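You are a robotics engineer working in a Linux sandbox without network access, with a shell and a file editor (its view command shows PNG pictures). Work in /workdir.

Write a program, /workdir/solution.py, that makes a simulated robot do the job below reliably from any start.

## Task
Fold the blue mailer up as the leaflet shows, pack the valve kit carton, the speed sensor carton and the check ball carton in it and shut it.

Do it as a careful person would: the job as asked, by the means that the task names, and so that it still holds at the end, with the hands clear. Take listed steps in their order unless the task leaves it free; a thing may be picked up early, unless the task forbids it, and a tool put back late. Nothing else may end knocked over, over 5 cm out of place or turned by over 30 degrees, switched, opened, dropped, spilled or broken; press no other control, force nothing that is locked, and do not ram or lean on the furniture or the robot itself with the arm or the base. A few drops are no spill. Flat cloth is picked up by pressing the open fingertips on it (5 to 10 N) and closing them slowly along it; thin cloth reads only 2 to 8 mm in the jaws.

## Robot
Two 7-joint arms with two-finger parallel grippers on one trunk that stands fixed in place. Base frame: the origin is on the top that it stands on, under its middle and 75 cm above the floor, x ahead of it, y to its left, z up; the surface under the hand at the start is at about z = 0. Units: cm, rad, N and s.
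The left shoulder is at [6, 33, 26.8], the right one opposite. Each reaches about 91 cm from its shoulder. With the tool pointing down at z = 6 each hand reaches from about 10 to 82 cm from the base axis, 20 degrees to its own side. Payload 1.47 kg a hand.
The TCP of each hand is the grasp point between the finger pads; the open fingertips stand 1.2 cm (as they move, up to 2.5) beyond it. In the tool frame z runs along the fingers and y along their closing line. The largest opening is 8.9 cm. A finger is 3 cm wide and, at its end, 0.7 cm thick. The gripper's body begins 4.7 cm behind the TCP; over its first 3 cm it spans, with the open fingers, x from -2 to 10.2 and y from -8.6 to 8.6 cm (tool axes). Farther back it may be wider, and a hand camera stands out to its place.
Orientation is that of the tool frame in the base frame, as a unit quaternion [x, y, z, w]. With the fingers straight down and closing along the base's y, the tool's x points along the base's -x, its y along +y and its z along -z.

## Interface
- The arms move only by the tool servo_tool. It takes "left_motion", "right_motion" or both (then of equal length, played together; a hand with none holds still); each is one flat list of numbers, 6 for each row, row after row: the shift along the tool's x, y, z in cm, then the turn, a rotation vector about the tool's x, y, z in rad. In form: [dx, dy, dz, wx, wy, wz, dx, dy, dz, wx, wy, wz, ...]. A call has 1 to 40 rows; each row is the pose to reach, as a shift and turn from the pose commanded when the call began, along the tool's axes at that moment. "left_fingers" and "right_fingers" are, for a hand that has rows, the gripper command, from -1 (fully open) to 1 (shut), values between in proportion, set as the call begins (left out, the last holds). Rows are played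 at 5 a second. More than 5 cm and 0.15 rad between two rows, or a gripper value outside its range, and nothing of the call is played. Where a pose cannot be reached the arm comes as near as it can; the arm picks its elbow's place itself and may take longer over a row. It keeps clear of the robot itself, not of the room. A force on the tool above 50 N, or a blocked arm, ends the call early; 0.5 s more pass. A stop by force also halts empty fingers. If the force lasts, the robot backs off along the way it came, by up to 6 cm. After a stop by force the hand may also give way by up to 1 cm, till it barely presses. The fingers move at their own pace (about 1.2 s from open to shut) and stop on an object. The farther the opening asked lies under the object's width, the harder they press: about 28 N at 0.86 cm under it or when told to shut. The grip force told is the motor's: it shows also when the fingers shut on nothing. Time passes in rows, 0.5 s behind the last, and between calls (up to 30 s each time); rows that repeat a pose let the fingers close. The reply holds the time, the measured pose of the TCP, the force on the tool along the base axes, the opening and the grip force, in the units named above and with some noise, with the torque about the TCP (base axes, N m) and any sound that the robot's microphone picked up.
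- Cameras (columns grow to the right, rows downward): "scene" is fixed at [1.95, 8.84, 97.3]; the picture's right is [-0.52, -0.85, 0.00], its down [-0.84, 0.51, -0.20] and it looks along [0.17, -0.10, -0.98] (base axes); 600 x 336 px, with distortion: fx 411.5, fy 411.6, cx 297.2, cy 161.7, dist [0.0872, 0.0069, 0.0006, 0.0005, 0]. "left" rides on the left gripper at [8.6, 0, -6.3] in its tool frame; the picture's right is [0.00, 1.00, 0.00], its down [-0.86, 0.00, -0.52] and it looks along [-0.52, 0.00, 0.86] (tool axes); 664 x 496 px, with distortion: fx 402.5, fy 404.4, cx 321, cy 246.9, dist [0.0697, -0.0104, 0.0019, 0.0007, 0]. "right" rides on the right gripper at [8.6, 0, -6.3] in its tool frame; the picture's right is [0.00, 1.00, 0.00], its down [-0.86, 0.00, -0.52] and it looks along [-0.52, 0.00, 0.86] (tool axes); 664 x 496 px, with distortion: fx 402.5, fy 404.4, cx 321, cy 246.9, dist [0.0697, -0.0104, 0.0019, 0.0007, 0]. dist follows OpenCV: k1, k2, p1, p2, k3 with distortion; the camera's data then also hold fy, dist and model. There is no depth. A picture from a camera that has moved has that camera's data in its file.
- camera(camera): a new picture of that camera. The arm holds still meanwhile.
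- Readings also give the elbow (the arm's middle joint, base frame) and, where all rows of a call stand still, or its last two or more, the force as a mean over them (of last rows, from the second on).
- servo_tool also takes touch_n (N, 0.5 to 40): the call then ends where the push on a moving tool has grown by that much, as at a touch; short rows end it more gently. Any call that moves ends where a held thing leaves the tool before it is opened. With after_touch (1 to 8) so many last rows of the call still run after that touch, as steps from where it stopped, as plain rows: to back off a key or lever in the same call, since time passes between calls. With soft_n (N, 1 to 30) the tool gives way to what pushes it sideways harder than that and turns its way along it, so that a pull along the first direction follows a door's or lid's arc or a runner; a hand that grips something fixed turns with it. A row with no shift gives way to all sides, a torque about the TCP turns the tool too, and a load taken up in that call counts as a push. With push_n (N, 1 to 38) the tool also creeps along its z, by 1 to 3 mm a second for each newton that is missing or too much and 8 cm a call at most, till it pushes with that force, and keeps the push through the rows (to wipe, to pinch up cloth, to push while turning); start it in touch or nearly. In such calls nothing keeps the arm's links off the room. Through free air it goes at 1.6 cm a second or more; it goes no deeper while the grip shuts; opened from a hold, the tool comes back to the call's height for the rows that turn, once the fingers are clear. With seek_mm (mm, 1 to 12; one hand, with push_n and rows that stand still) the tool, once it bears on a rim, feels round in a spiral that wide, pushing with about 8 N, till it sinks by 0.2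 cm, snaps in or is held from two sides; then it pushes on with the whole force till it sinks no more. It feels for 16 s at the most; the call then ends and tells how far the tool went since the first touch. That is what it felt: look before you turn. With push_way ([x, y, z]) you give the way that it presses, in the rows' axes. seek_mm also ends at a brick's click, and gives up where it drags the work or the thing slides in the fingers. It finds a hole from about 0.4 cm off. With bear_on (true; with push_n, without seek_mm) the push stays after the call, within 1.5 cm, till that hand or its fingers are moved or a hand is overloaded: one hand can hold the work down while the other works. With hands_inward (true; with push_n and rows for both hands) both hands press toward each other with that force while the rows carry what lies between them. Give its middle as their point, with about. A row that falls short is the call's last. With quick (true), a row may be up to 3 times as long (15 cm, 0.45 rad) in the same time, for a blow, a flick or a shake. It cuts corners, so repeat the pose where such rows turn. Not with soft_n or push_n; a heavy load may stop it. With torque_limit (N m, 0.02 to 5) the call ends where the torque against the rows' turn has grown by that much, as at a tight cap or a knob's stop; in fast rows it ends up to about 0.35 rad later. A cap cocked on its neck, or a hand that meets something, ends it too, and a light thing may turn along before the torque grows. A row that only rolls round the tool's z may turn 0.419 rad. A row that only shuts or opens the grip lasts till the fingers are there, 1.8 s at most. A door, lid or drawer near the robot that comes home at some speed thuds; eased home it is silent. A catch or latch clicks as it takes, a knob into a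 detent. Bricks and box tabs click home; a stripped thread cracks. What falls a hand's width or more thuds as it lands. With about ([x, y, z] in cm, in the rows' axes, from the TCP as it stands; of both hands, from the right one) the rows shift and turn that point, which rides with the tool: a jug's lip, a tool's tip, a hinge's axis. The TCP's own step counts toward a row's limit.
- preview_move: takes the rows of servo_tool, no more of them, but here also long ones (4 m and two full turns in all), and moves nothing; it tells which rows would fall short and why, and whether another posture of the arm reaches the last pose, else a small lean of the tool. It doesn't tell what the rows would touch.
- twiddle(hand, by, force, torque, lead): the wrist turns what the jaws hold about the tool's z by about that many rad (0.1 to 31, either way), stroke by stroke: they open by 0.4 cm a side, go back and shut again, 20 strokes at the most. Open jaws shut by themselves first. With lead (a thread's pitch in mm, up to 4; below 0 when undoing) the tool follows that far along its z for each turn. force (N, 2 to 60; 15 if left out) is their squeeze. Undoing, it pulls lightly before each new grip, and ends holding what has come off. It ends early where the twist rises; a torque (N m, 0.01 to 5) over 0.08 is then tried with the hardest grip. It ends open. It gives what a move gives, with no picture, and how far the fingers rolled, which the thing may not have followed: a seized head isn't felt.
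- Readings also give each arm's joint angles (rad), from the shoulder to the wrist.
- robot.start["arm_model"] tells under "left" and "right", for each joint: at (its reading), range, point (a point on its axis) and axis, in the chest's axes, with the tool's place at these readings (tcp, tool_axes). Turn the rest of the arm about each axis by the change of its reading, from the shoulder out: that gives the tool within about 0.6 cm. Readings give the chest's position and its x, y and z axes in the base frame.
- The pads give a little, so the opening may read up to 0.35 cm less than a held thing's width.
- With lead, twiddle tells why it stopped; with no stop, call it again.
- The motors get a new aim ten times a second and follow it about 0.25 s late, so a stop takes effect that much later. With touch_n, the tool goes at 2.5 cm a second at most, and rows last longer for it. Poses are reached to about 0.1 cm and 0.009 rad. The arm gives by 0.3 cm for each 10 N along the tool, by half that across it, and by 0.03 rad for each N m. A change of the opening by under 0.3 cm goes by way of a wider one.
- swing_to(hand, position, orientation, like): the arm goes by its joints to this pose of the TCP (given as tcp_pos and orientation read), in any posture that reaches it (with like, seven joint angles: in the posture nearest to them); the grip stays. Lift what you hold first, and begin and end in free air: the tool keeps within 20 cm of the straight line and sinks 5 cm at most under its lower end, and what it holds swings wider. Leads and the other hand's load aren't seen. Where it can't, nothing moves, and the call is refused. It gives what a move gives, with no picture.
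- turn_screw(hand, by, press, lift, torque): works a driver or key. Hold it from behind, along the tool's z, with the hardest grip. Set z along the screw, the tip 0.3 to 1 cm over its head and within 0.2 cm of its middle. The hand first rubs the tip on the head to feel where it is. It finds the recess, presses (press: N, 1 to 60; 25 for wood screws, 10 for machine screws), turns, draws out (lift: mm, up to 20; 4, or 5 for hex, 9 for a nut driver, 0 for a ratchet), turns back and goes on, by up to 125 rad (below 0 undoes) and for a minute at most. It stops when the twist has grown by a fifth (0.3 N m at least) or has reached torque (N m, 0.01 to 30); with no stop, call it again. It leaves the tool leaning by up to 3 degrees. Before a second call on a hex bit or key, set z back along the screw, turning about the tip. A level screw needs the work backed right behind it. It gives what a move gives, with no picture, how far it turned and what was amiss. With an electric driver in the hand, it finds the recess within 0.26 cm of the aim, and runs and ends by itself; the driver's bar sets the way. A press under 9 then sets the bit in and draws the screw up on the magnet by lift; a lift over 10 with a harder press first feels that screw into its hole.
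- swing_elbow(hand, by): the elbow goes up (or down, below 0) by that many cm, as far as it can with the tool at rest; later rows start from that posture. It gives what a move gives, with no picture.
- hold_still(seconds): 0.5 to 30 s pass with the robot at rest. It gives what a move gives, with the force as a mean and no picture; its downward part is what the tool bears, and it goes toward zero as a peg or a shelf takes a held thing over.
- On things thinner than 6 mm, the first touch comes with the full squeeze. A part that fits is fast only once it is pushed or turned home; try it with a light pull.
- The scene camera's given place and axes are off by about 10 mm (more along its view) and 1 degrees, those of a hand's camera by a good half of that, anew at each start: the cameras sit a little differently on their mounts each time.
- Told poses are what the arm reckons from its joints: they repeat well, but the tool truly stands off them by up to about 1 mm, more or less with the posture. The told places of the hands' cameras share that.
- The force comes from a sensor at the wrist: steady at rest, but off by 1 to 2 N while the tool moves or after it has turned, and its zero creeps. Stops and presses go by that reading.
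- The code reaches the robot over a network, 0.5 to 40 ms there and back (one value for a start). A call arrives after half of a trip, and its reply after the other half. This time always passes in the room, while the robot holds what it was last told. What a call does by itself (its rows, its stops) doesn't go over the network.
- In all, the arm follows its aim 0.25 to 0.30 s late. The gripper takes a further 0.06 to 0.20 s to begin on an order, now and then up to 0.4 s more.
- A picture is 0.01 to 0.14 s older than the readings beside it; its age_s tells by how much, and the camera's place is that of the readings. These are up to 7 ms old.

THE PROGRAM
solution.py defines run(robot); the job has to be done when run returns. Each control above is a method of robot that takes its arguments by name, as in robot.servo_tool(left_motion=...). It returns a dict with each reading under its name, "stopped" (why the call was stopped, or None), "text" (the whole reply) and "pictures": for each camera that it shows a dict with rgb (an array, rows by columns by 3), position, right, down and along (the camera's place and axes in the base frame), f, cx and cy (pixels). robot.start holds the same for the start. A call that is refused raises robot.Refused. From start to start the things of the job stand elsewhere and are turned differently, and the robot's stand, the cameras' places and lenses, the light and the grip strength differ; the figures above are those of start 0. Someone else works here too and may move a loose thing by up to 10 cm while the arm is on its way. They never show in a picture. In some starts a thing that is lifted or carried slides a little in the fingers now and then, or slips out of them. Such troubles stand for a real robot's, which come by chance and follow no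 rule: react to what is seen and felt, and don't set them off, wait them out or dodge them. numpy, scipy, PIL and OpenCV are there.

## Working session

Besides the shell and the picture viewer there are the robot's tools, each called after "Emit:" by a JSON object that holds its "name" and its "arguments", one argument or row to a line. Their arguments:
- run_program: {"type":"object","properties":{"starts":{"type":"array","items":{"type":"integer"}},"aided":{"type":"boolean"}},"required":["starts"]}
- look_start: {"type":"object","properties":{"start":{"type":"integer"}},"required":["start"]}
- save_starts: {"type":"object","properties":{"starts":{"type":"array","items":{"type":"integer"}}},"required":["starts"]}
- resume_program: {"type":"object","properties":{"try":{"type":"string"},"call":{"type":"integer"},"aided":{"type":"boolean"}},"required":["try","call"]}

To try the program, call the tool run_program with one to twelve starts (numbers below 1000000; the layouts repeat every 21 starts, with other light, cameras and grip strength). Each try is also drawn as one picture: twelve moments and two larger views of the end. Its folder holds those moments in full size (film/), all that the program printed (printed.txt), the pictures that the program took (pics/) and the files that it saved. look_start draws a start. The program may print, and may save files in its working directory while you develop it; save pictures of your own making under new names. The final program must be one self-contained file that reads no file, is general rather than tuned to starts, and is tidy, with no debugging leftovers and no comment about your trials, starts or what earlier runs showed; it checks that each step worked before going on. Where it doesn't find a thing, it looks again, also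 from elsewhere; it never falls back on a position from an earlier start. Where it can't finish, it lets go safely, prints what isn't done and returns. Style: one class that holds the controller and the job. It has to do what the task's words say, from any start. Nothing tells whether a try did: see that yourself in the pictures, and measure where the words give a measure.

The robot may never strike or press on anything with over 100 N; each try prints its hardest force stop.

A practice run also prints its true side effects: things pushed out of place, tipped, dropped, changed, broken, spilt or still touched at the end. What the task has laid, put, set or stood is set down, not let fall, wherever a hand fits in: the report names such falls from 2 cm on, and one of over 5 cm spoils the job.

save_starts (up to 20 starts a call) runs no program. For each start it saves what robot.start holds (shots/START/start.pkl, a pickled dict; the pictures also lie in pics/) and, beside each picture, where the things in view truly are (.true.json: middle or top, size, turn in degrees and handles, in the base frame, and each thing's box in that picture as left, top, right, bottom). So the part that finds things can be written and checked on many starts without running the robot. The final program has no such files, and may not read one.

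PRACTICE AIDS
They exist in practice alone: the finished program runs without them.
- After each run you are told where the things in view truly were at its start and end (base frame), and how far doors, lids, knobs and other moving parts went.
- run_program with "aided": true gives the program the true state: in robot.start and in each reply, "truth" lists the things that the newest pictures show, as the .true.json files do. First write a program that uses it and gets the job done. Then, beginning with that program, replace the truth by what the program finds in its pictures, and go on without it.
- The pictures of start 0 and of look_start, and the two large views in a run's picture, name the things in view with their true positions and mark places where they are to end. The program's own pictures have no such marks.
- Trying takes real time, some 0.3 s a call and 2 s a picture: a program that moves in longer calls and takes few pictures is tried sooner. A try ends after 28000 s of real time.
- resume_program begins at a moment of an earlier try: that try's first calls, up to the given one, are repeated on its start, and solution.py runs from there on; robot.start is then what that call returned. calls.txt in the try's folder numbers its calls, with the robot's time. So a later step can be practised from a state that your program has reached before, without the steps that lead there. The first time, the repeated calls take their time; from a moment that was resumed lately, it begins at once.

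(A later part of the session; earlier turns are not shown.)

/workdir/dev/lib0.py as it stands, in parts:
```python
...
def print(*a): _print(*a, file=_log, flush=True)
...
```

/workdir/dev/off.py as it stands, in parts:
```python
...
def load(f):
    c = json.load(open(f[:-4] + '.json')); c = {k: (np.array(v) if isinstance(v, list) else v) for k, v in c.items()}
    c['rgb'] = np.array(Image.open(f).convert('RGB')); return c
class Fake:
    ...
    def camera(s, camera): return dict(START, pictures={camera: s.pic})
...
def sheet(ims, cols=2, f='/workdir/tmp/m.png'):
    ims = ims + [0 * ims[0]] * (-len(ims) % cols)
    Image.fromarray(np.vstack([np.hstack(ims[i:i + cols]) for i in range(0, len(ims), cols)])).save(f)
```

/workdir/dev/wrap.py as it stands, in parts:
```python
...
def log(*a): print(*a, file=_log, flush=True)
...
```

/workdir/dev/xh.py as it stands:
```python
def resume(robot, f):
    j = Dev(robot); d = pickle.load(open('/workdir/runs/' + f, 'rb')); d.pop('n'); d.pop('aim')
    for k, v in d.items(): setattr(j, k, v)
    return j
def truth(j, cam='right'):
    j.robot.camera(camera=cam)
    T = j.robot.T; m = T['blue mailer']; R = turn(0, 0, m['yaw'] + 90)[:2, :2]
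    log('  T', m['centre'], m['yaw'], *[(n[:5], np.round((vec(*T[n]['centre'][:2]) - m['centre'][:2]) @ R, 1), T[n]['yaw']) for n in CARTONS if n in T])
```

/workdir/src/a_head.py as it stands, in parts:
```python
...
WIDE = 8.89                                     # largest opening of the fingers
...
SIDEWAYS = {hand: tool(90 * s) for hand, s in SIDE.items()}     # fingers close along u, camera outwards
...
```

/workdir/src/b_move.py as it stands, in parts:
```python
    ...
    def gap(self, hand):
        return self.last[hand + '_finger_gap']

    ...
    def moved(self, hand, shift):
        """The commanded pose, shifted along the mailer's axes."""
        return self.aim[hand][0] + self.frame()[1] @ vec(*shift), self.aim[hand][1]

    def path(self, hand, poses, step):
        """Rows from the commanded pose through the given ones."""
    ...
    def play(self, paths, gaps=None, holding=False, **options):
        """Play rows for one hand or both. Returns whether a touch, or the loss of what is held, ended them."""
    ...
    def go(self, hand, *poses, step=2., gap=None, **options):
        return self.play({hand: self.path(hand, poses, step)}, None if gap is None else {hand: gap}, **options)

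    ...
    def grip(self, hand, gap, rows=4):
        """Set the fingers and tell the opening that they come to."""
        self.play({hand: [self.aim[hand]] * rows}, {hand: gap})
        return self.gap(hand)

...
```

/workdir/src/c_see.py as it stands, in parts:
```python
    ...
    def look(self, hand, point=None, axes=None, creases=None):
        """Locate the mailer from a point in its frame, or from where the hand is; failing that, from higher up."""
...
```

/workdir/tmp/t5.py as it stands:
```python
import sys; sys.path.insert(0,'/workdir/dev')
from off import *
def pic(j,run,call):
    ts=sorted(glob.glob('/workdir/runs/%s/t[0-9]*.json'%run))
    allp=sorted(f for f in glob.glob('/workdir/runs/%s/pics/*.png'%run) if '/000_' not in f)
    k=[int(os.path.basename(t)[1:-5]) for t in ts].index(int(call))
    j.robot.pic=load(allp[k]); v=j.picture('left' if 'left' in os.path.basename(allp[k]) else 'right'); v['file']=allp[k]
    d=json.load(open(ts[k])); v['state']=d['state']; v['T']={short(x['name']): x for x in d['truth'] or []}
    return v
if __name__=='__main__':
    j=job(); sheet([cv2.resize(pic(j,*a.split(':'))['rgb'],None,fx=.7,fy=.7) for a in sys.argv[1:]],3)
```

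```bash
cd /workdir; cat runs/077_start71/log.txt | cut -c1-200; python3 tmp/t5.py 074_start71:286 074_start71:299 075_start71:1 075_start71:3 077_start71:3 074_start70:302
```

```text
  T [25.1, 0.0, 0.2] -90.0 ('valve', array([0.3, 5. ]), -180.0) ('speed', array([ 0.3, -4.8]), -180.0) ('check', array([0.3, 0.2]), 0.0)
  2 lift:250 r [0.33 0.12 4.23] F [ 0.  0. -0.] g 3.39   
  T [25.1, 0.0, 0.2] -90.0 ('valve', array([0.3, 5. ]), -180.0) ('speed', array([ 0.3, -4.8]), -180.0) ('check', array([0.3, 0.1]), 0.0)
  4 lift:250 r [0.38 0.15 1.79] F [ 0. -0. -0.] g 3.39   
  5 grip:242 r [0.38 0.15 1.91] F [-0.  0. -0.] g 4.19   
  T [25.1, 0.0, 0.2] -90.0 ('valve', array([0.3, 5. ]), -180.0) ('speed', array([ 0.3, -4.8]), -180.0) ('check', array([0.3, 0.1]), 0.0)
  T [25.1, 0.0, 0.2] -90.0 ('valve', array([0.3, 5. ]), -180.0) ('speed', array([ 0.3, -4.8]), -180.0) ('check', array([0.3, 0.1]), 0.0)
  8 lift:250 r [0.37 0.13 4.4 ] F [-0. -0.  0.] g 4.19   
  T [25.1, 0.0, 0.2] -90.0 ('valve', array([0.3, 5. ]), -180.0) ('speed', array([ 0.3, -4.8]), -180.0) ('check', array([0.3, 0.1]), 0.0)
```

View /workdir/tmp/m.png

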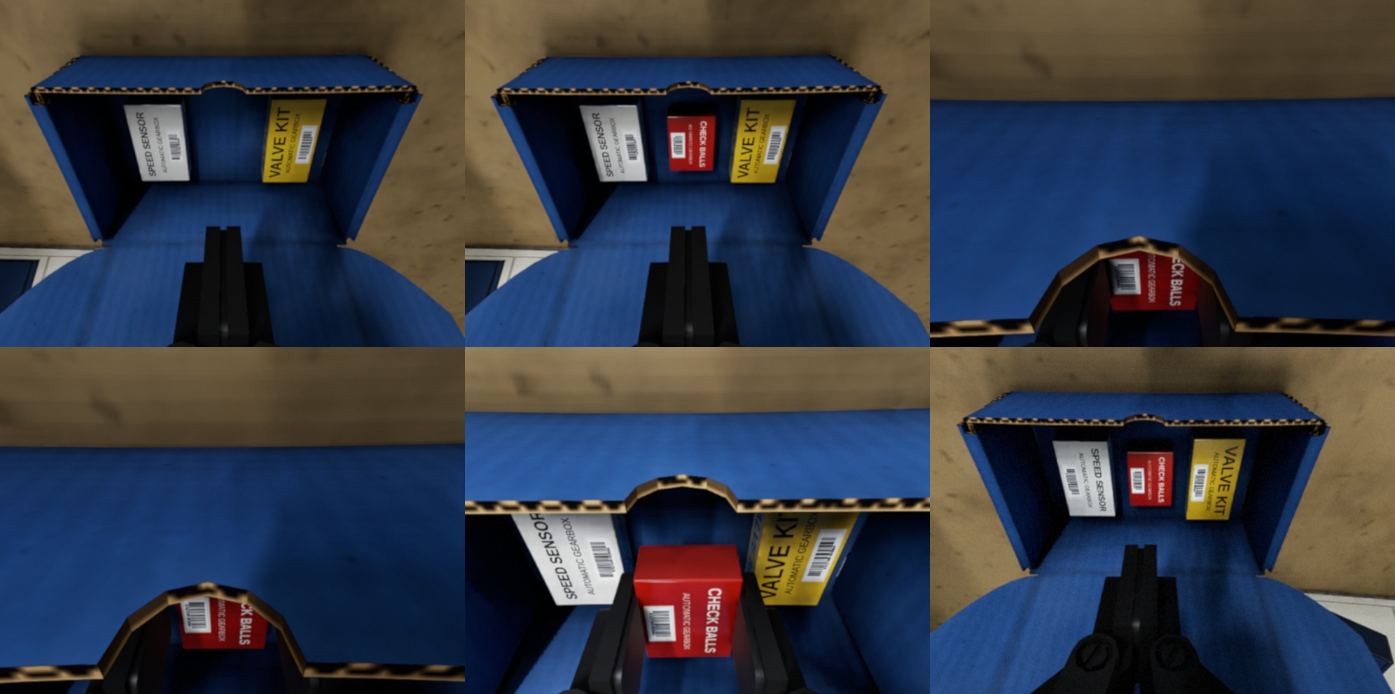

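```bash
cd /workdir && for s in 64 67 68 71 73 66 69 74 65 70; do echo "$s $(dev/c 074 $s 12 | grep -B4 -A1 'lift.*STOP.*TOUCH' | grep 'grip\|TOUCH' | tail -3 | cut -c5-50 | tr '\n' '|')"; done
```

```text
64  grip r [9.12 -33.47 0.39] F [0 0 0] g 3.4 | lift r [0.37 0.12 0.7] F [0 0 0] g 3.4 STOP15| grip r [0.36 0.12 0.77] F [0 0 0] g 4.19 |
67  grip r [9.39 -33.44 0.48] F [0 0 0] g 3.4 | lift r [0.52 0.14 0.79] F [0 0 0] g 3.4 STOP1| grip r [0.51 0.13 0.86] F [0 0 0] g 4.2 |
68  grip r [1.73 -38.18 0.35] F [0 0 0] g 3.4 | lift r [0.42 0.13 1.15] F [0 0 -1] g 3.4 STOP| grip r [0.42 0.14 1.23] F [0 0 0] g 4.2 |
71  grip r [2.9 -38.61 0.58] F [0 0 0] g 3.39 | lift r [0.39 0.17 1.19] F [0 0 0] g 3.39 STOP| grip r [0.39 0.18 1.28] F [0 0 0] g 4.19 |
73  grip r [9.54 -33.55 0.45] F [0 0 0] g 3.41 | lift r [0.42 0.17 0.8] F [0 0 0] g 3.41 STOP1| grip r [0.41 0.17 0.86] F [0 0 0] g 4.19 |
66  grip r [9.45 -33.65 0.51] F [0 0 0] g 3.41 | lift r [0.37 0.16 1.28] F [0 0 0] g 3.41 STOP| grip r [0.36 0.16 1.35] F [0 0 0] g 4.19 |
69  grip r [6.71 -27.13 0.5] F [0 0 0] g 3.39 | lift r [0.35 0.18 1.37] F [0 0 0] g 3.39 STOP| grip r [0.34 0.18 1.44] F [0 0 0] g 4.2 |
74  grip r [1.74 -37.8 0.47] F [0 0 0] g 3.39 | lift r [0.42 0.17 1.2] F [0 0 -1] g 3.39 STOP| grip r [0.43 0.22 1.37] F [0 0 0] g 4.19 |
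65  grip r [1.7 -38.18 0.57] F [0 0 0] g 3.41 | lift r [0.36 0.16 1.36] F [0 0 0] g 3.41 STOP| grip r [0.35 0.17 1.43] F [0 0 0] g 4.2 |
70  grip r [1.81 -37.94 0.54] F [0 0 -1] g 3.4 | lift r [0.37 0.15 1.33] F [0 0 1] g 3.4 STOP1| grip r [0.36 0.15 1.4] F [0 0 0] g 4.2 |
```

```bash
cd /workdir
cat > dev/x.py <<'E'
def run(robot):
    j = resume(robot, '074_start74/step14.pkl')
    j.peek = ('run',)
    lid = j.on_lid_and_flap
    j.aim['left'] = lid(44, 0, flap=115)
    j.robot.camera(camera='right'); j.robot.camera(camera='left')
    j.go('left', *(lid(angle, angle - 45, flap=115) for angle in range(45, 64, 3)), step=.5, touch_n=7)
    j.robot.camera(camera='right'); j.robot.camera(camera='left')
    j.grip('left', 8)
    j.robot.camera(camera='right'); j.robot.camera(camera='left')
E
dev/xb
```

```text
(no output)
```

Emit:
{"name": "resume_program", "arguments": {
  "try": "074_start74",
  "call": 370,
  "aided": true
}}

```text
start 74: the program ran to its end; ended at 746 s after 10 calls; force stops 0; side effects: parts mailer flap is still touched; parts mailer right roll is still touched; picture: runs/078_start74/film.png
truly, at the start (base frame, cm): blue mailer middle [4.5, -16.5, 0.2], turned -78.0 degrees; valve kit carton middle [28.7, 22.5, 0.9], turned 180.0 degrees; blue mailer inside top [4.9, -16.4, 0.3], turned -78.0 degrees; speed sensor carton middle [31.1, -30.3, 0.9], turned -170.0 degrees; check ball carton middle [22.6, -32.1, 0.8], turned 109.0 degrees; leaflet middle [52.7, 5.5, 13.3], turned -89.0 degrees; blue mailer tuck flap middle [28.9, -11.1, 0.2], turned to 0.0 degrees (shut 90.0, open 0.0); blue mailer lid middle [21.1, -12.8, 0.2], turned to 0.0 degrees (shut 90.0, open 0.0); blue mailer left lid wing middle [18.8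, -2.6, 0.2], turned to 0.0 degrees (shut 90.0, open 0.0); blue mailer right lid wing middle [23.3, -23.1, 0.2], turned to 0.0 degrees (shut 90.0, open 0.0); blue mailer back wall middle [12.9, -14.7, 0.2], turned to -0.0 degrees (shut 90.0, open 0.0); blue mailer left back ear middle [10.3, -3.6, 0.2], turned to 0.0 degrees (shut 90.0, open 0.0); blue mailer right back ear middle [15.2, -25.8, 0.2], turned to -0.0 degrees (shut 90.0, open 0.0)
truly, at the end (base frame, cm): blue mailer middle [25.3, -0.2, 0.2], turned -90.0 degrees; blue mailer tuck flap middle [21.0, -0.2, 9.9], turned to 103.0 degrees (shut 90.0, open 0.0); blue mailer right wall top middle [25.2, -9.2, 6.5], turned to 79.9 degrees (shut 90.0, open 0.0); blue mailer right lid wing middle [24.9, -8.1, 7.6], turned to 98.5 degrees (shut 90.0, open 0.0); blue mailer lid middle [26.3, -0.2, 9.5], turned to 54.1 degrees (shut 90.0, open 0.0); blue mailer right outer wall middle [25.2, -9.5, 3.3], turned to 90.4 degrees (shut 90.0, open 0.0); blue mailer right inner wall middle [25.2, -8.8, 3.5], turned to 99.4 degrees (shut 90.0, open 0.0); blue mailer front wall middle [19.8, -0.2, 3.3], turned to 90.0 degrees (shut 90.0, open 0.0); blue mailer left lid wing middle [24.9, 7.8, 7.6], turned to 95.3 degrees (shut 90.0, open 0.0); blue mailer left wall top middle [25.3, 8.8, 6.5], turned to 80.8 degrees (shut 90.0, open 0.0); blue mailer back wall middle [30.6, -0.2, 3.3], turned to 90.8 degrees (shut 90.0, open 0.0); leaflet middle [52.7, 5.5, 13.3], turned -89.0 degrees
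truly, parts that move: blue mailer tuck flap turns from 90 (shut) to 0 (open) degrees: 0 at the start, -0.2 to 115.2 on the way, 103 at the end; blue mailer lid turns from 90 (shut) to 0 (open) degrees: 0 at the start, -0.9 to 59.2 on the way, 54.1 at the end; blue mailer left lid wing turns from 90 (shut) to 0 (open) degrees: 0 at the start, 0 to 172 on the way, 95.3 at the end; blue mailer right lid wing turns from 90 (shut) to 0 (open) degrees: 0 at the start, 0 to 172 on the way, 98.5 at the end; blue mailer back wall turns from 90 (shut) to 0 (open) degrees: -0 at the start, -0 to 148.8 on the way, 90.8 at the end; blue mailer left back ear turns from 90 (shut) to 0 (open) degrees: 0 at the start, -31.6 to 148.6 on the way, 89.5 at the end; blue mailer right back ear turns from 90 (shut) to 0 (open) degrees: -0 at the start, -31.6 to 147 on the way, 90 at the end; blue mailer right outer wall turns from 90 (shut) to 0 (open) degrees: 0 at the start, 0 to 90.4 on the way, 90.4 at the end
```

```bash
cd /workdir; cat runs/078_start74/log.txt | cut -c1-200; python3 - <<'E'
import sys; sys.path.insert(0,'/workdir/dev')
from off import *
fs=sorted(f for f in glob.glob('/workdir/runs/078_start74/pics/*.png') if 'scene' not in f and '/000_' not in f)
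print(fs)
fs=[f for f in fs if 'right' in f]+[f for f in fs if 'left' in f]
sheet([cv2.resize(np.clip(255*(load(f)['rgb']/255.)**.6,0,255).astype(np.uint8),None,fx=.8,fy=.8) for f in fs],3)
E
```

```text
  3  l [-1.57 -0.08  7.94] F [-0.  0.  3.] g 5.79   
      ~ ([25.2, -0.2, 0.2], -90.0) flap 115, lid 59, Rwing 98, front 90, Lwing 95, back 91
  7 grip:242 l [-1.72 -0.01  8.42] F [-1.  0.  1.] g 8.0   
      ~ ([25.3, -0.2, 0.2], -90.0) flap 103, Rwing 98, lid 54, front 90, Lwing 95, back 91
['/workdir/runs/078_start74/pics/423_right.png', '/workdir/runs/078_start74/pics/424_left.png', '/workdir/runs/078_start74/pics/427_right.png', '/workdir/runs/078_start74/pics/428_left.png', '/workdir/runs/078_start74/pics/431_right.png', '/workdir/runs/078_start74/pics/432_left.png']
```

View /workdir/tmp/m.png

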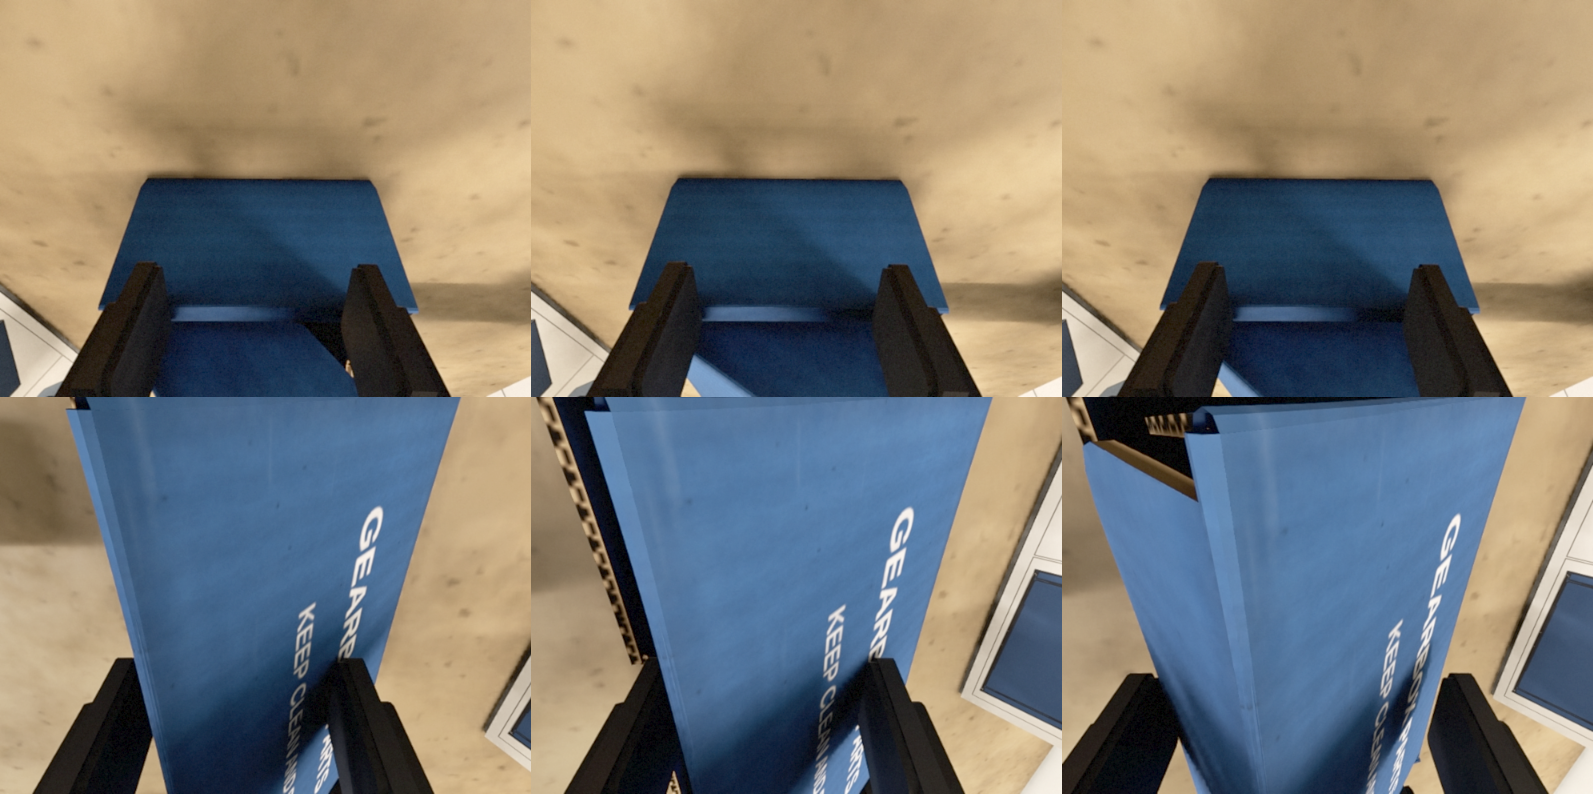

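```bash
cd /workdir && cat > dev/x.py <<'E'
def run(robot):
    j = resume(robot, '074_start74/step14.pkl')
    j.peek = ()
    lid = j.on_lid_and_flap
    j.aim['left'] = lid(44, 0, flap=115)
    for k in range(12):
        t = j.go('left', *(lid(angle, angle - 45, flap=115) for angle in range(45, 64, 3)), step=.5, touch_n=7)
        log('   grip force', j.last['left_finger_force'], j.last['t'])
        if t or j.gap('left') > 6.1:
            log(j.last['text'])
            j.robot.camera(camera='left'); j.robot.camera(camera='scene'); log({n: j.robot.T[n]['now'] for n in ('lid', 'flap')})
            j.play({'left': [j.aim['left']] * 5}); log(j.last['text'])
            j.robot.camera(camera='left'); j.robot.camera(camera='scene'); log({n: j.robot.T[n]['now'] for n in ('lid', 'flap')})
            break
        j.go('left', *(lid(angle, angle - 45, flap=115) for angle in range(60, 44, -3)), lid(44, 0, flap=115), step=.5)
E
dev/xb
```

```text
(no output)
```

Emit:
{"name": "resume_program", "arguments": {
  "try": "074_start74",
  "call": 370,
  "aided": true
}}

```text
start 74: the program ran to its end; ended at 790 s after 27 calls; force stops 0; side effects: parts mailer lid is still touched; parts mailer flap is still touched; parts mailer right roll is still touched; picture: runs/079_start74/film.png
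truly, at the start (base frame, cm): blue mailer middle [4.5, -16.5, 0.2], turned -78.0 degrees; valve kit carton middle [28.7, 22.5, 0.9], turned 180.0 degrees; blue mailer inside top [4.9, -16.4, 0.3], turned -78.0 degrees; speed sensor carton middle [31.1, -30.3, 0.9], turned -170.0 degrees; check ball carton middle [22.6, -32.1, 0.8], turned 109.0 degrees; leaflet middle [52.7, 5.5, 13.3], turned -89.0 degrees; blue mailer tuck flap middle [28.9, -11.1, 0.2], turned to 0.0 degrees (shut 90.0, open 0.0); blue mailer lid middle [21.1, -12.8, 0.2], turned to 0.0 degrees (shut 90.0, open 0.0); blue mailer left lid wing middle [18.8, -2.6, 0.2], turned to 0.0 degrees (shut 90.0, open 0.0); blue mailer right lid wing middle [23.3, -23.1, 0.2], turned to 0.0 degrees (shut 90.0, open 0.0); blue mailer back wall middle [12.9, -14.7, 0.2], turned to -0.0 degrees (shut 90.0, open 0.0); blue mailer left back ear middle [10.3, -3.6, 0.2], turned to 0.0 degrees (shut 90.0, open 0.0); blue mailer right back ear middle [15.2, -25.8, 0.2], turned to -0.0 degrees (shut 90.0, open 0.0)
truly, at the end (base frame, cm): blue mailer middle [25.3, -0.2, 0.2], turned -90.0 degrees; blue mailer tuck flap middle [22.3, -0.2, 11.5], turned to 112.8 degrees (shut 90.0, open 0.0); blue mailer right wall top middle [25.3, -9.1, 6.5], turned to 79.9 degrees (shut 90.0, open 0.0); blue mailer right lid wing middle [25.3, -8.0, 8.7], turned to 98.5 degrees (shut 90.0, open 0.0); blue mailer lid middle [27.0, -0.2, 10.3], turned to 42.4 degrees (shut 90.0, open 0.0); blue mailer right outer wall middle [25.3, -9.5, 3.3], turned to 90.4 degrees (shut 90.0, open 0.0); blue mailer right inner wall middle [25.3, -8.8, 3.5], turned to 99.3 degrees (shut 90.0, open 0.0); blue mailer left lid wing middle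 [25.4, 7.8, 8.7], turned to 95.3 degrees (shut 90.0, open 0.0); blue mailer front wall middle [19.9, -0.2, 3.3], turned to 89.9 degrees (shut 90.0, open 0.0); blue mailer back wall middle [30.7, -0.2, 3.3], turned to 91.1 degrees (shut 90.0, open 0.0); leaflet middle [52.7, 5.5, 13.3], turned -89.0 degrees
truly, parts that move: blue mailer tuck flap turns from 90 (shut) to 0 (open) degrees: 0 at the start, 0 to 115.5 on the way, 112.8 at the end; blue mailer lid turns from 90 (shut) to 0 (open) degrees: 0 at the start, 0 to 60.3 on the way, 42.4 at the end; blue mailer left lid wing turns from 90 (shut) to 0 (open) degrees: 0 at the start, 0 to 95.3 on the way, 95.3 at the end; blue mailer right lid wing turns from 90 (shut) to 0 (open) degrees: 0 at the start, 0 to 98.5 on the way, 98.5 at the end; blue mailer back wall turns from 90 (shut) to 0 (open) degrees: -0 at the start, -0 to 91.1 on the way, 91.1 at the end; blue mailer left back ear turns from 90 (shut) to 0 (open) degrees: 0 at the start, 0 to 0 on the way, 0 at the end; blue mailer right back ear turns from 90 (shut) to 0 (open) degrees: -0 at the start, -0 to -0 on the way, -0 at the end; blue mailer right wall top turns from 90 (shut) to 0 (open) degrees: 79.9 at the start, 79.9 to 79.9 on the way, 79.9 at the end
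```

```bash
cd /workdir; cat runs/079_start74/log.txt | cut -c1-200
```

```text
  1  l [-1.54 -0.08  7.94] F [ 0. -1.  3.] g 5.82   
   grip force 2.8 742.3
  2  l [-0.75 -0.   10.02] F [-2.  1.  2.] g 5.79   
  3  l [-1.52 -0.06  7.95] F [-1.  0.  3.] g 5.82   
   grip force 2.9 746.2
  4  l [-0.72 -0.06 10.03] F [-1.  2.  2.] g 5.79   
  5  l [-1.54 -0.07  7.91] F [-1.  0.  3.] g 5.82   
   grip force 3.2 750.2
  6  l [-0.76 -0.01 10.05] F [-1.  0.  1.] g 5.76   stopped in row 7 (left hand): the held thing left the tool; the commanded pose is now the measured one
  7  l [-0.78 -0.02 10.09] F [-1. -0.  1.] g 5.76   
  8  l [-1.55  0.01  7.9 ] F [ 1. -2.  2.] g 5.82   
   grip force 3.1 755.3
  9  l [-0.76  0.1   9.99] F [-2.  1.  1.] g 5.79   
  10  l [-0.94  0.05  9.78] F [-2.  2.  3.] g 5.79   stopped in row 4 (left hand): the held thing left the tool; the commanded pose is now the measured one
  11  l [-1.55  0.03  7.92] F [-2. -0.  3.] g 5.79   
   grip force 2.0 760.0
  12  l [-0.83  0.01 10.08] F [-1.  2.  2.] g 5.79   
  13  l [-1.59 -0.1   7.97] F [ 1. -2.  2.] g 5.79   
   grip force 2.6 763.9
  14  l [-0.85  0.02 10.08] F [-1.  1.  1.] g 5.76   
  15  l [-1.04 -0.08  9.76] F [-1.  0.  2.] g 5.76   stopped in row 4 (left hand): the held thing left the tool; the commanded pose is now the measured one
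  16  l [-1.55 -0.01  7.95] F [-1. -2.  2.] g 5.79   
   grip force 1.7 768.7
  17  l [-0.84  0.05  9.99] F [-2.  1.  1.] g 5.79   
  18  l [-1.62 -0.03  7.91] F [ 0. -2.  2.] g 5.79   
   grip force 2.3 772.6
  19  l [-0.9   0.03  9.98] F [-1.  1.  1.] g 5.79   
  20  l [-1.6  -0.06  7.87] F [-1. -2.  2.] g 5.79   
   grip force 2.2 776.6
  21  l [-0.88  0.04  9.98] F [-2.  1.  1.] g 5.79   
  22  l [-1.66 -0.04  7.92] F [-1. -1.  2.] g 5.79   
   grip force 2.1 780.5
  23  l [-0.86  0.01 10.01] F [-1.  2.  1.] g 5.79   
  24  l [-1.64 -0.07  7.88] F [ 0. -2.  2.] g 5.79   
   grip force 2.5 784.5
  25  l [-0.85  0.03 10.02] F [-2.  2.  2.] g 5.76   
  26  l [-1.6  -0.07  7.89] F [-0. -2.  2.] g 5.79   
   grip force 2.4 788.4
  27  l [-0.89  0.05 10.02] F [-1.  2.  1.] g 5.79   
```

```bash
cd /workdir && cat > dev/x.py <<'E'
def run(robot):
    j = resume(robot, '074_start74/step14.pkl')
    j.peek = ('run',)
    lid = j.on_lid_and_flap
    j.aim['left'] = lid(44, 0, flap=115)
    j.go('left', *(lid(angle, angle - 45, flap=115) for angle in range(45, 58, 3)), step=.5, touch_n=7)
    j.grip('left', WIDE)
    j.go('left', j.moved('left', (0, 0, 3)), j.moved('left', (0, 2, 14)))
    j.state.update(lid=30., flap=60., back=90.)
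    j.look('left', (-3, 11, 21), SIDEWAYS['left'], {'lid': (10, 92), 'flap': (40, 100)})
    angle = min(j.state['lid'] + j.state['back'] - 90, 45)
    poses = [lid(angle, 0, flap=flap) for flap in np.linspace(max(j.state['flap'], 55), 110, 8)]
    j.go('left', (poses[0][0] + (0, 0, 6), poses[0][1]), gap=5.7, step=3)
    for p in poses: j.go('left', p, step=1)
    j.robot.camera(camera='left')
    j.go('left', lid(44, 0, flap=115), step=.5)
E
dev/xb
```

```text
(no output)
```

Emit:
{"name": "resume_program", "arguments": {
  "try": "074_start74",
  "call": 370,
  "aided": true
}}

```text
start 74: the program ran to its end; ended at 760 s after 26 calls; force stops 0; side effects: parts mailer lid is still touched; parts mailer flap is still touched; parts mailer right roll is still touched; picture: runs/080_start74/film.png
truly, at the start (base frame, cm): blue mailer middle [4.5, -16.5, 0.2], turned -78.0 degrees; valve kit carton middle [28.7, 22.5, 0.9], turned 180.0 degrees; blue mailer inside top [4.9, -16.4, 0.3], turned -78.0 degrees; speed sensor carton middle [31.1, -30.3, 0.9], turned -170.0 degrees; check ball carton middle [22.6, -32.1, 0.8], turned 109.0 degrees; leaflet middle [52.7, 5.5, 13.3], turned -89.0 degrees; blue mailer tuck flap middle [28.9, -11.1, 0.2], turned to 0.0 degrees (shut 90.0, open 0.0); blue mailer lid middle [21.1, -12.8, 0.2], turned to 0.0 degrees (shut 90.0, open 0.0); blue mailer left lid wing middle [18.8, -2.6, 0.2], turned to 0.0 degrees (shut 90.0, open 0.0); blue mailer right lid wing middle [23.3, -23.1, 0.2], turned to 0.0 degrees (shut 90.0, open 0.0); blue mailer back wall middle [12.9, -14.7, 0.2], turned to -0.0 degrees (shut 90.0, open 0.0); blue mailer left back ear middle [10.3, -3.6, 0.2], turned to 0.0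 degrees (shut 90.0, open 0.0); blue mailer right back ear middle [15.2, -25.8, 0.2], turned to -0.0 degrees (shut 90.0, open 0.0)
truly, at the end (base frame, cm): blue mailer middle [25.3, -0.2, 0.2], turned -90.0 degrees; valve kit carton middle [26.1, 4.9, 1.2], turned -180.0 degrees; speed sensor carton middle [25.6, -5.2, 1.2], turned 179.0 degrees; blue mailer tuck flap middle [22.5, -0.2, 11.9], turned to 114.0 degrees (shut 90.0, open 0.0); blue mailer right wall top middle [25.2, -9.1, 6.5], turned to 79.9 degrees (shut 90.0, open 0.0); blue mailer right lid wing middle [25.4, -8.1, 9.0], turned to 98.5 degrees (shut 90.0, open 0.0); blue mailer lid middle [27.1, -0.2, 10.4], turned to 39.2 degrees (shut 90.0, open 0.0); blue mailer right outer wall middle [25.2, -9.5, 3.3], turned to 90.4 degrees (shut 90.0, open 0.0); blue mailer right inner wall middle [25.2, -8.8, 3.5], turned to 99.4 degrees (shut 90.0, open 0.0); blue mailer left lid wing middle [25.4, 7.8, 9.0], turned to 95.3 degrees (shut 90.0, open 0.0); blue mailer front wall middle [19.9, -0.2, 3.3], turned to 89.9 degrees (shut 90.0, open 0.0); blue mailer left inner wall middle [25.3, 8.4, 3.5], turned to 98.5 degrees (shut 90.0, open 0.0); blue mailer left front ear middle [22.2, 8.8, 3.2], turned to 89.5 degrees (shut 90.0, open 0.0); leaflet middle [52.7, 5.5, 13.3], turned -89.0 degrees
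truly, parts that move: blue mailer tuck flap turns from 90 (shut) to 0 (open) degrees: 0 at the start, 0 to 115.6 on the way, 114 at the end; blue mailer lid turns from 90 (shut) to 0 (open) degrees: 0 at the start, 0 to 41.5 on the way, 39.2 at the end; blue mailer left lid wing turns from 90 (shut) to 0 (open) degrees: 0 at the start, 0 to 95.3 on the way, 95.3 at the end; blue mailer right lid wing turns from 90 (shut) to 0 (open) degrees: 0 at the start, 0 to 98.5 on the way, 98.5 at the end; blue mailer back wall turns from 90 (shut) to 0 (open) degrees: -0 at the start, -0 to 91.2 on the way, 91.2 at the end; blue mailer left back ear turns from 90 (shut) to 0 (open) degrees: 0 at the start, 0 to 0 on the way, 0 at the end; blue mailer right back ear turns from 90 (shut) to 0 (open) degrees: -0 at the start, -0 to -0 on the way, -0 at the end; blue mailer right wall top turns from 90 (shut) to 0 (open) degrees: 79.9 at the start, 79.9 to 79.9 on the way, 79.9 at the end
```

```bash
cd /workdir && cat > dev/L <<'E'
#!/bin/bash
# dev/L [width]: compact log of the newest try
cat $(ls -d /workdir/runs/* | tail -1)/log.txt | sed -E 's/<[^ ]*//; s/stopped in row ([0-9]+) \((left|right) hand\): /STOP\1 /; s/ was asked.*(as far along as|as far a|as far along a)//; s/; the commanded pose is now.*one//; s/the held thing left the tool/LEFT/; s/\. +/ /g; s/\.\]/]/; s/ +/ /g; s/ J\[[^]]*\]//; s/:[0-9]+ ([lr]) / \1 /; s/-0([] ])/0\1/g; s/\[ /[/g; s/ \]/]/g; s/, [LR]wing [0-9]+//g' | awk '/^ ~/{printf " %s", $0; next} {printf "\n%s", $0}' | cut -c1-${1:-190}; echo
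E
chmod +x dev/L; dev/L
```

```text
 1 l [-0.94 0.02 9.11] F [4 1 4] g 6.4 STOP5 TOUCH 
 2 grip l [-1.11 0.02 9.9] F [0 0 0] g 8.83 
 3 l [-1.41 2.14 23.68] F [0 0 0] g 8.83 ERR 0.4/1 
 4 look l [-3.15 10.92 22.08] F [0 0 0] g 8.83 
* 5 locate OK [75 4] [25.18 -0.26 -0.44] err [-0.04 -0.03] front 91/90?, back 92/91?, lid 23/24, flap 67/66, Lfe 90/90?, Lbe 90?/95, Louter 90, Lstrip 82/81?, Linner 98/98?, Rfe 90?, Rbe 90?
 6 l [-1.72 -0.09 21.75] F [0 0 0] g 5.63   ~ ([25.2, -0.2, 0.2], -90.0) Rwing 98, flap 66, lid 24, back 91, front 90
 8 l [-1.65 -0.06 15.75] F [0 0 0] g 5.63   ~ ([25.2, -0.2, 0.2], -90.0) flap 68, lid 24, back 91, front 90
 10 l [-1.43 -0.11 15.21] F [0 0 1] g 5.7   ~ ([25.2, -0.2, 0.2], -90.0) flap 74, lid 24, back 91, front 90
 12 l [-1.19 -0.07 14.73] F [0 0 1] g 5.7   ~ ([25.2, -0.2, 0.2], -90.0) flap 79, lid 25, back 91, front 90
 14 l [-0.94 -0.11 14.29] F [-1 -1 1] g 5.7   ~ ([25.2, -0.2, 0.2], -90.0) flap 84, lid 25, back 91, front 90
 16 l [-0.76 -0.11 13.84] F [-1 1 1] g 5.7   ~ ([25.2, -0.2, 0.2], -90.0) flap 90, lid 25, back 91, front 90
 18 l [-0.58 -0.1 13.34] F [-1 1 1] g 5.7   ~ ([25.2, -0.2, 0.2], -90.0) flap 96, lid 25, back 91, front 90
 20 l [-0.34 -0.12 12.83] F [-1 0 2] g 5.7   ~ ([25.3, -0.2, 0.2], -90.0) flap 102, lid 26, front 90, back 91
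 22 l [-0.1 -0.11 12.31] F [-2 -1 2] g 5.7   ~ ([25.3, -0.2, 0.2], -90.0) flap 108, lid 27, front 90, back 91
 25 l [-0.67 -0.17 10.22] F [-1 1 5] g 5.79   ~ ([25.3, -0.2, 0.2], -90.0) flap 114, lid 39, front 90
```

```bash
cd /workdir && cat > dev/x.py <<'E'
def run(robot):
    j = resume(robot, '074_start74/step14.pkl')
    j.peek = ('run',)
    lid = j.on_lid_and_flap
    j.aim['left'] = lid(44, 0, flap=115)
    j.go('left', *(lid(angle, angle - 45, flap=115) for angle in range(45, 58, 3)), step=.5, touch_n=7)
    log('grip force', j.last['left_finger_force'], j.last['left_moment'])
    j.robot.camera(camera='left')
    j.play({'left': [j.aim['left']] * 5})
    log('grip force', j.last['left_finger_force'], j.last['left_moment'])
    j.robot.camera(camera='left')
E
dev/xb; cat > tmp/t9.py <<'E'
import sys; sys.path.insert(0,'/workdir/dev')
from off import *
d=sorted(glob.glob('/workdir/runs/*'))[-1]
fs=sorted(f for f in glob.glob(d+'/pics/*.png') if 'scene' not in f and '/000_' not in f)
k=float(sys.argv[1]) if len(sys.argv)>1 else .8
sheet([cv2.resize(np.clip(255*(load(f)['rgb']/255.)**.6,0,255).astype(np.uint8),None,fx=k,fy=k) for f in fs],3)
E
```

```text
(no output)
```

Emit:
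{"name": "resume_program", "arguments": {
  "try": "074_start74",
  "call": 370,
  "aided": true
}}

```text
start 74: the program ran to its end; ended at 744 s after 5 calls; force stops 0; side effects: parts mailer lid is still touched; parts mailer flap is still touched; parts mailer right roll is still touched; picture: runs/081_start74/film.png
truly, at the start (base frame, cm): blue mailer middle [4.5, -16.5, 0.2], turned -78.0 degrees; valve kit carton middle [28.7, 22.5, 0.9], turned 180.0 degrees; blue mailer inside top [4.9, -16.4, 0.3], turned -78.0 degrees; speed sensor carton middle [31.1, -30.3, 0.9], turned -170.0 degrees; check ball carton middle [22.6, -32.1, 0.8], turned 109.0 degrees; leaflet middle [52.7, 5.5, 13.3], turned -89.0 degrees; blue mailer tuck flap middle [28.9, -11.1, 0.2], turned to 0.0 degrees (shut 90.0, open 0.0); blue mailer lid middle [21.1, -12.8, 0.2], turned to 0.0 degrees (shut 90.0, open 0.0); blue mailer left lid wing middle [18.8, -2.6, 0.2], turned to 0.0 degrees (shut 90.0, open 0.0); blue mailer right lid wing middle [23.3, -23.1, 0.2], turned to 0.0 degrees (shut 90.0, open 0.0); blue mailer back wall middle [12.9, -14.7, 0.2], turned to -0.0 degrees (shut 90.0, open 0.0); blue mailer left back ear middle [10.3, -3.6, 0.2], turned to 0.0 degrees (shut 90.0, open 0.0); blue mailer right back ear middle [15.2, -25.8, 0.2], turned to -0.0 degrees (shut 90.0, open 0.0)
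truly, at the end (base frame, cm): blue mailer middle [25.2, -0.2, 0.2], turned -90.0 degrees; valve kit carton middle [26.0, 4.9, 1.2], turned -179.0 degrees; speed sensor carton middle [25.5, -5.2, 1.2], turned 180.0 degrees; blue mailer tuck flap middle [22.3, -0.2, 11.4], turned to 115.6 degrees (shut 90.0, open 0.0); blue mailer right wall top middle [25.2, -9.2, 6.5], turned to 79.9 degrees (shut 90.0, open 0.0); blue mailer right lid wing middle [25.2, -8.1, 8.7], turned to 98.5 degrees (shut 90.0, open 0.0); blue mailer lid middle [26.9, -0.2, 10.3], turned to 42.1 degrees (shut 90.0, open 0.0); blue mailer right outer wall middle [25.2, -9.5, 3.3], turned to 90.4 degrees (shut 90.0, open 0.0); blue mailer right inner wall middle [25.2, -8.8, 3.5], turned to 99.4 degrees (shut 90.0, open 0.0); blue mailer right front ear middle [22.2, -9.2, 3.2], turned to 90.0 degrees (shut 90.0, open 0.0); blue mailer left lid wing middle [25.2, 7.8, 8.7], turned to 95.3 degrees (shut 90.0, open 0.0); blue mailer front wall middle [19.8, -0.2, 3.3], turned to 90.0 degrees (shut 90.0, open 0.0); blue mailer back wall middle [30.5, -0.2, 3.3], turned to 91.2 degrees (shut 90.0, open 0.0); leaflet middle [52.7, 5.5, 13.3], turned -89.0 degrees
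truly, parts that move: blue mailer tuck flap turns from 90 (shut) to 0 (open) degrees: 0 at the start, 0 to 115.6 on the way, 115.6 at the end; blue mailer lid turns from 90 (shut) to 0 (open) degrees: 0 at the start, 0 to 42.1 on the way, 42.1 at the end; blue mailer left lid wing turns from 90 (shut) to 0 (open) degrees: 0 at the start, 0 to 95.3 on the way, 95.3 at the end; blue mailer right lid wing turns from 90 (shut) to 0 (open) degrees: 0 at the start, 0 to 98.5 on the way, 98.5 at the end; blue mailer back wall turns from 90 (shut) to 0 (open) degrees: -0 at the start, -0 to 91.2 on the way, 91.2 at the end; blue mailer left back ear turns from 90 (shut) to 0 (open) degrees: 0 at the start, 0 to 0 on the way, 0 at the end; blue mailer right back ear turns from 90 (shut) to 0 (open) degrees: -0 at the start, -0 to -0 on the way, -0 at the end; blue mailer right wall top turns from 90 (shut) to 0 (open) degrees: 79.9 at the start, 79.9 to 79.9 on the way, 79.9 at the end
```

```bash
cd /workdir && dev/L; python3 tmp/t9.py 1
```

```text
 1 l [-1.01 -0.01 9.06] F [5 -1 1] g 6.4 STOP5 TOUCH 
grip force 15.1 [0.05, -0.19, -0.01]
 3 l [-1 0 9.06] F [4 -1 2] g 6.4   ~ ([25.2, -0.2, 0.2], -90.0) flap 116, lid 42, front 90, back 91
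grip force 21.9 [0.06, -0.18, -0.03]
```

View /workdir/tmp/m.png

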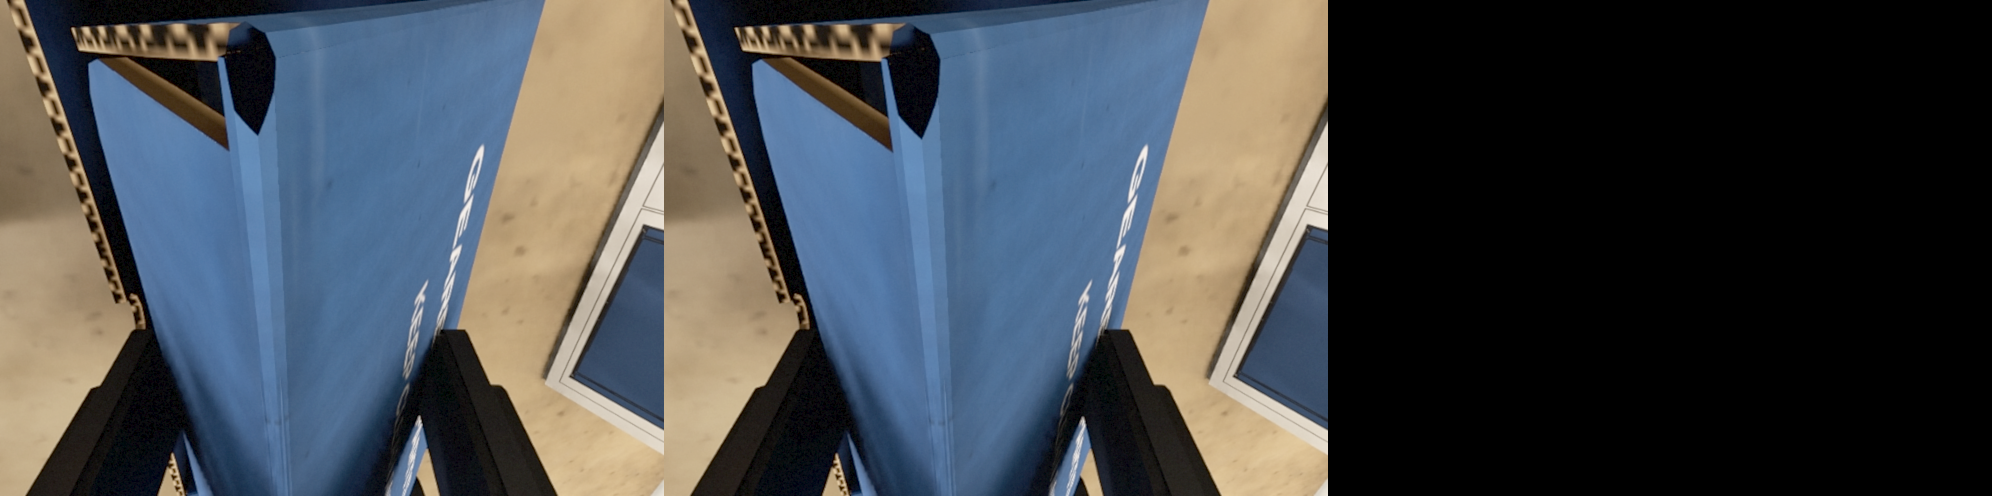

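```bash
cd /workdir && cat > dev/x.py <<'E'
def run(robot):
    j = resume(robot, '074_start74/step14.pkl')
    j.peek = ()
    lid = j.on_lid_and_flap
    j.aim['left'] = lid(44, 0, flap=115)
    log(robot.start['left_finger_gap'], robot.start['left_finger_force'])
    for angle in range(45, 58, 3):
        j.go('left', lid(angle, angle - 45, flap=115), step=.5, touch_n=7)
        log('grip force', j.last['left_finger_force'], j.last['t'])
    j.robot.camera(camera='scene'); log({n: j.robot.T[n]['now'] for n in ('lid', 'flap')})
E
dev/xb
```

```text
(no output)
```

Emit:
{"name": "resume_program", "arguments": {
  "try": "074_start74",
  "call": 370,
  "aided": true
}}

```text
start 74: the program ran to its end; ended at 747 s after 7 calls; force stops 0; side effects: parts mailer lid is still touched; parts mailer flap is still touched; parts mailer right roll is still touched; picture: runs/082_start74/film.png
truly, at the start (base frame, cm): blue mailer middle [4.5, -16.5, 0.2], turned -78.0 degrees; valve kit carton middle [28.7, 22.5, 0.9], turned 180.0 degrees; blue mailer inside top [4.9, -16.4, 0.3], turned -78.0 degrees; speed sensor carton middle [31.1, -30.3, 0.9], turned -170.0 degrees; check ball carton middle [22.6, -32.1, 0.8], turned 109.0 degrees; leaflet middle [52.7, 5.5, 13.3], turned -89.0 degrees; blue mailer tuck flap middle [28.9, -11.1, 0.2], turned to 0.0 degrees (shut 90.0, open 0.0); blue mailer lid middle [21.1, -12.8, 0.2], turned to 0.0 degrees (shut 90.0, open 0.0); blue mailer left lid wing middle [18.8, -2.6, 0.2], turned to 0.0 degrees (shut 90.0, open 0.0); blue mailer right lid wing middle [23.3, -23.1, 0.2], turned to 0.0 degrees (shut 90.0, open 0.0); blue mailer back wall middle [12.9, -14.7, 0.2], turned to -0.0 degrees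 (shut 90.0, open 0.0); blue mailer left back ear middle [10.3, -3.6, 0.2], turned to 0.0 degrees (shut 90.0, open 0.0); blue mailer right back ear middle [15.2, -25.8, 0.2], turned to -0.0 degrees (shut 90.0, open 0.0)
truly, at the end (base frame, cm): blue mailer middle [25.2, -0.2, 0.2], turned -90.0 degrees; blue mailer tuck flap middle [21.4, -0.2, 9.7], turned to 113.9 degrees (shut 90.0, open 0.0); blue mailer right wall top middle [25.2, -9.2, 6.5], turned to 79.9 degrees (shut 90.0, open 0.0); blue mailer right lid wing middle [24.9, -8.1, 7.6], turned to 98.5 degrees (shut 90.0, open 0.0); blue mailer lid middle [26.2, -0.2, 9.5], turned to 53.8 degrees (shut 90.0, open 0.0); blue mailer right outer wall middle [25.2, -9.5, 3.3], turned to 90.4 degrees (shut 90.0, open 0.0); blue mailer right inner wall middle [25.2, -8.8, 3.5], turned to 99.4 degrees (shut 90.0, open 0.0); blue mailer front wall middle [19.8, -0.2, 3.3], turned to 90.0 degrees (shut 90.0, open 0.0); blue mailer left lid wing middle [24.9, 7.8, 7.6], turned to 95.3 degrees (shut 90.0, open 0.0); blue mailer back wall middle [30.6, -0.2, 3.3], turned to 91.2 degrees (shut 90.0, open 0.0); leaflet middle [52.7, 5.5, 13.3], turned -89.0 degrees
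truly, parts that move: blue mailer tuck flap turns from 90 (shut) to 0 (open) degrees: 0 at the start, 0 to 115.6 on the way, 113.9 at the end; blue mailer lid turns from 90 (shut) to 0 (open) degrees: 0 at the start, 0 to 53.8 on the way, 53.8 at the end; blue mailer left lid wing turns from 90 (shut) to 0 (open) degrees: 0 at the start, 0 to 95.3 on the way, 95.3 at the end; blue mailer right lid wing turns from 90 (shut) to 0 (open) degrees: 0 at the start, 0 to 98.5 on the way, 98.5 at the end; blue mailer back wall turns from 90 (shut) to 0 (open) degrees: -0 at the start, -0 to 91.2 on the way, 91.2 at the end; blue mailer left back ear turns from 90 (shut) to 0 (open) degrees: 0 at the start, 0 to 0 on the way, 0 at the end; blue mailer right back ear turns from 90 (shut) to 0 (open) degrees: -0 at the start, -0 to -0 on the way, -0 at the end; blue mailer right wall top turns from 90 (shut) to 0 (open) degrees: 79.9 at the start, 79.9 to 79.9 on the way, 79.9 at the end
```

```bash
cd /workdir && dev/L; tail -7 runs/082*/calls.txt; tail -6 runs/081*/calls.txt; grep -n "^3[67][0-9] " runs/074_start74/calls.txt | sed -n 5,14p
```

```text
5.79 1.6
 1 l [-0.76 -0.07 10.08] F [-1 -1 3] g 5.79 
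grip force 1.4 741.1
 2 l [-0.89 -0.05 9.74] F [-1 2 5] g 5.76 
grip force 23.8 742.4
 3 l [-0.83 -0.01 9.72] F [2 1 3] g 6.21 STOP1 LEFT
 4 l [-1 0.01 9.42] F [5 1 2] g 6.05 
grip force 11.6 744.6
 5 l [-1.36 -0.01 8.93] F [4 0 2] g 5.89 
grip force 4.5 746.1
 6 l [-1.54 -0.02 8.58] F [3 0 2] g 5.89 
grip force 4.3 746.9
{'lid': 53.8, 'flap': 113.9}

371 741.1 s servo_tool
372 742.4 s servo_tool
373 743.3 s servo_tool
374 744.6 s servo_tool
375 746.1 s servo_tool
376 746.9 s servo_tool
377 746.9 s camera
370 740.3 s camera
371 742.8 s servo_tool
372 742.8 s camera
373 744.4 s servo_tool
374 744.4 s camera
375 744.4 s camera
364:364 735.9 s servo_tool
365:365 738.1 s servo_tool
366:366 738.1 s camera
367:367 739.3 s servo_tool
368:368 739.3 s camera
369:369 740.3 s servo_tool
370:370 740.3 s camera
371:371 742.7 s servo_tool
372:372 742.7 s camera
373:373 744.3 s servo_tool
```

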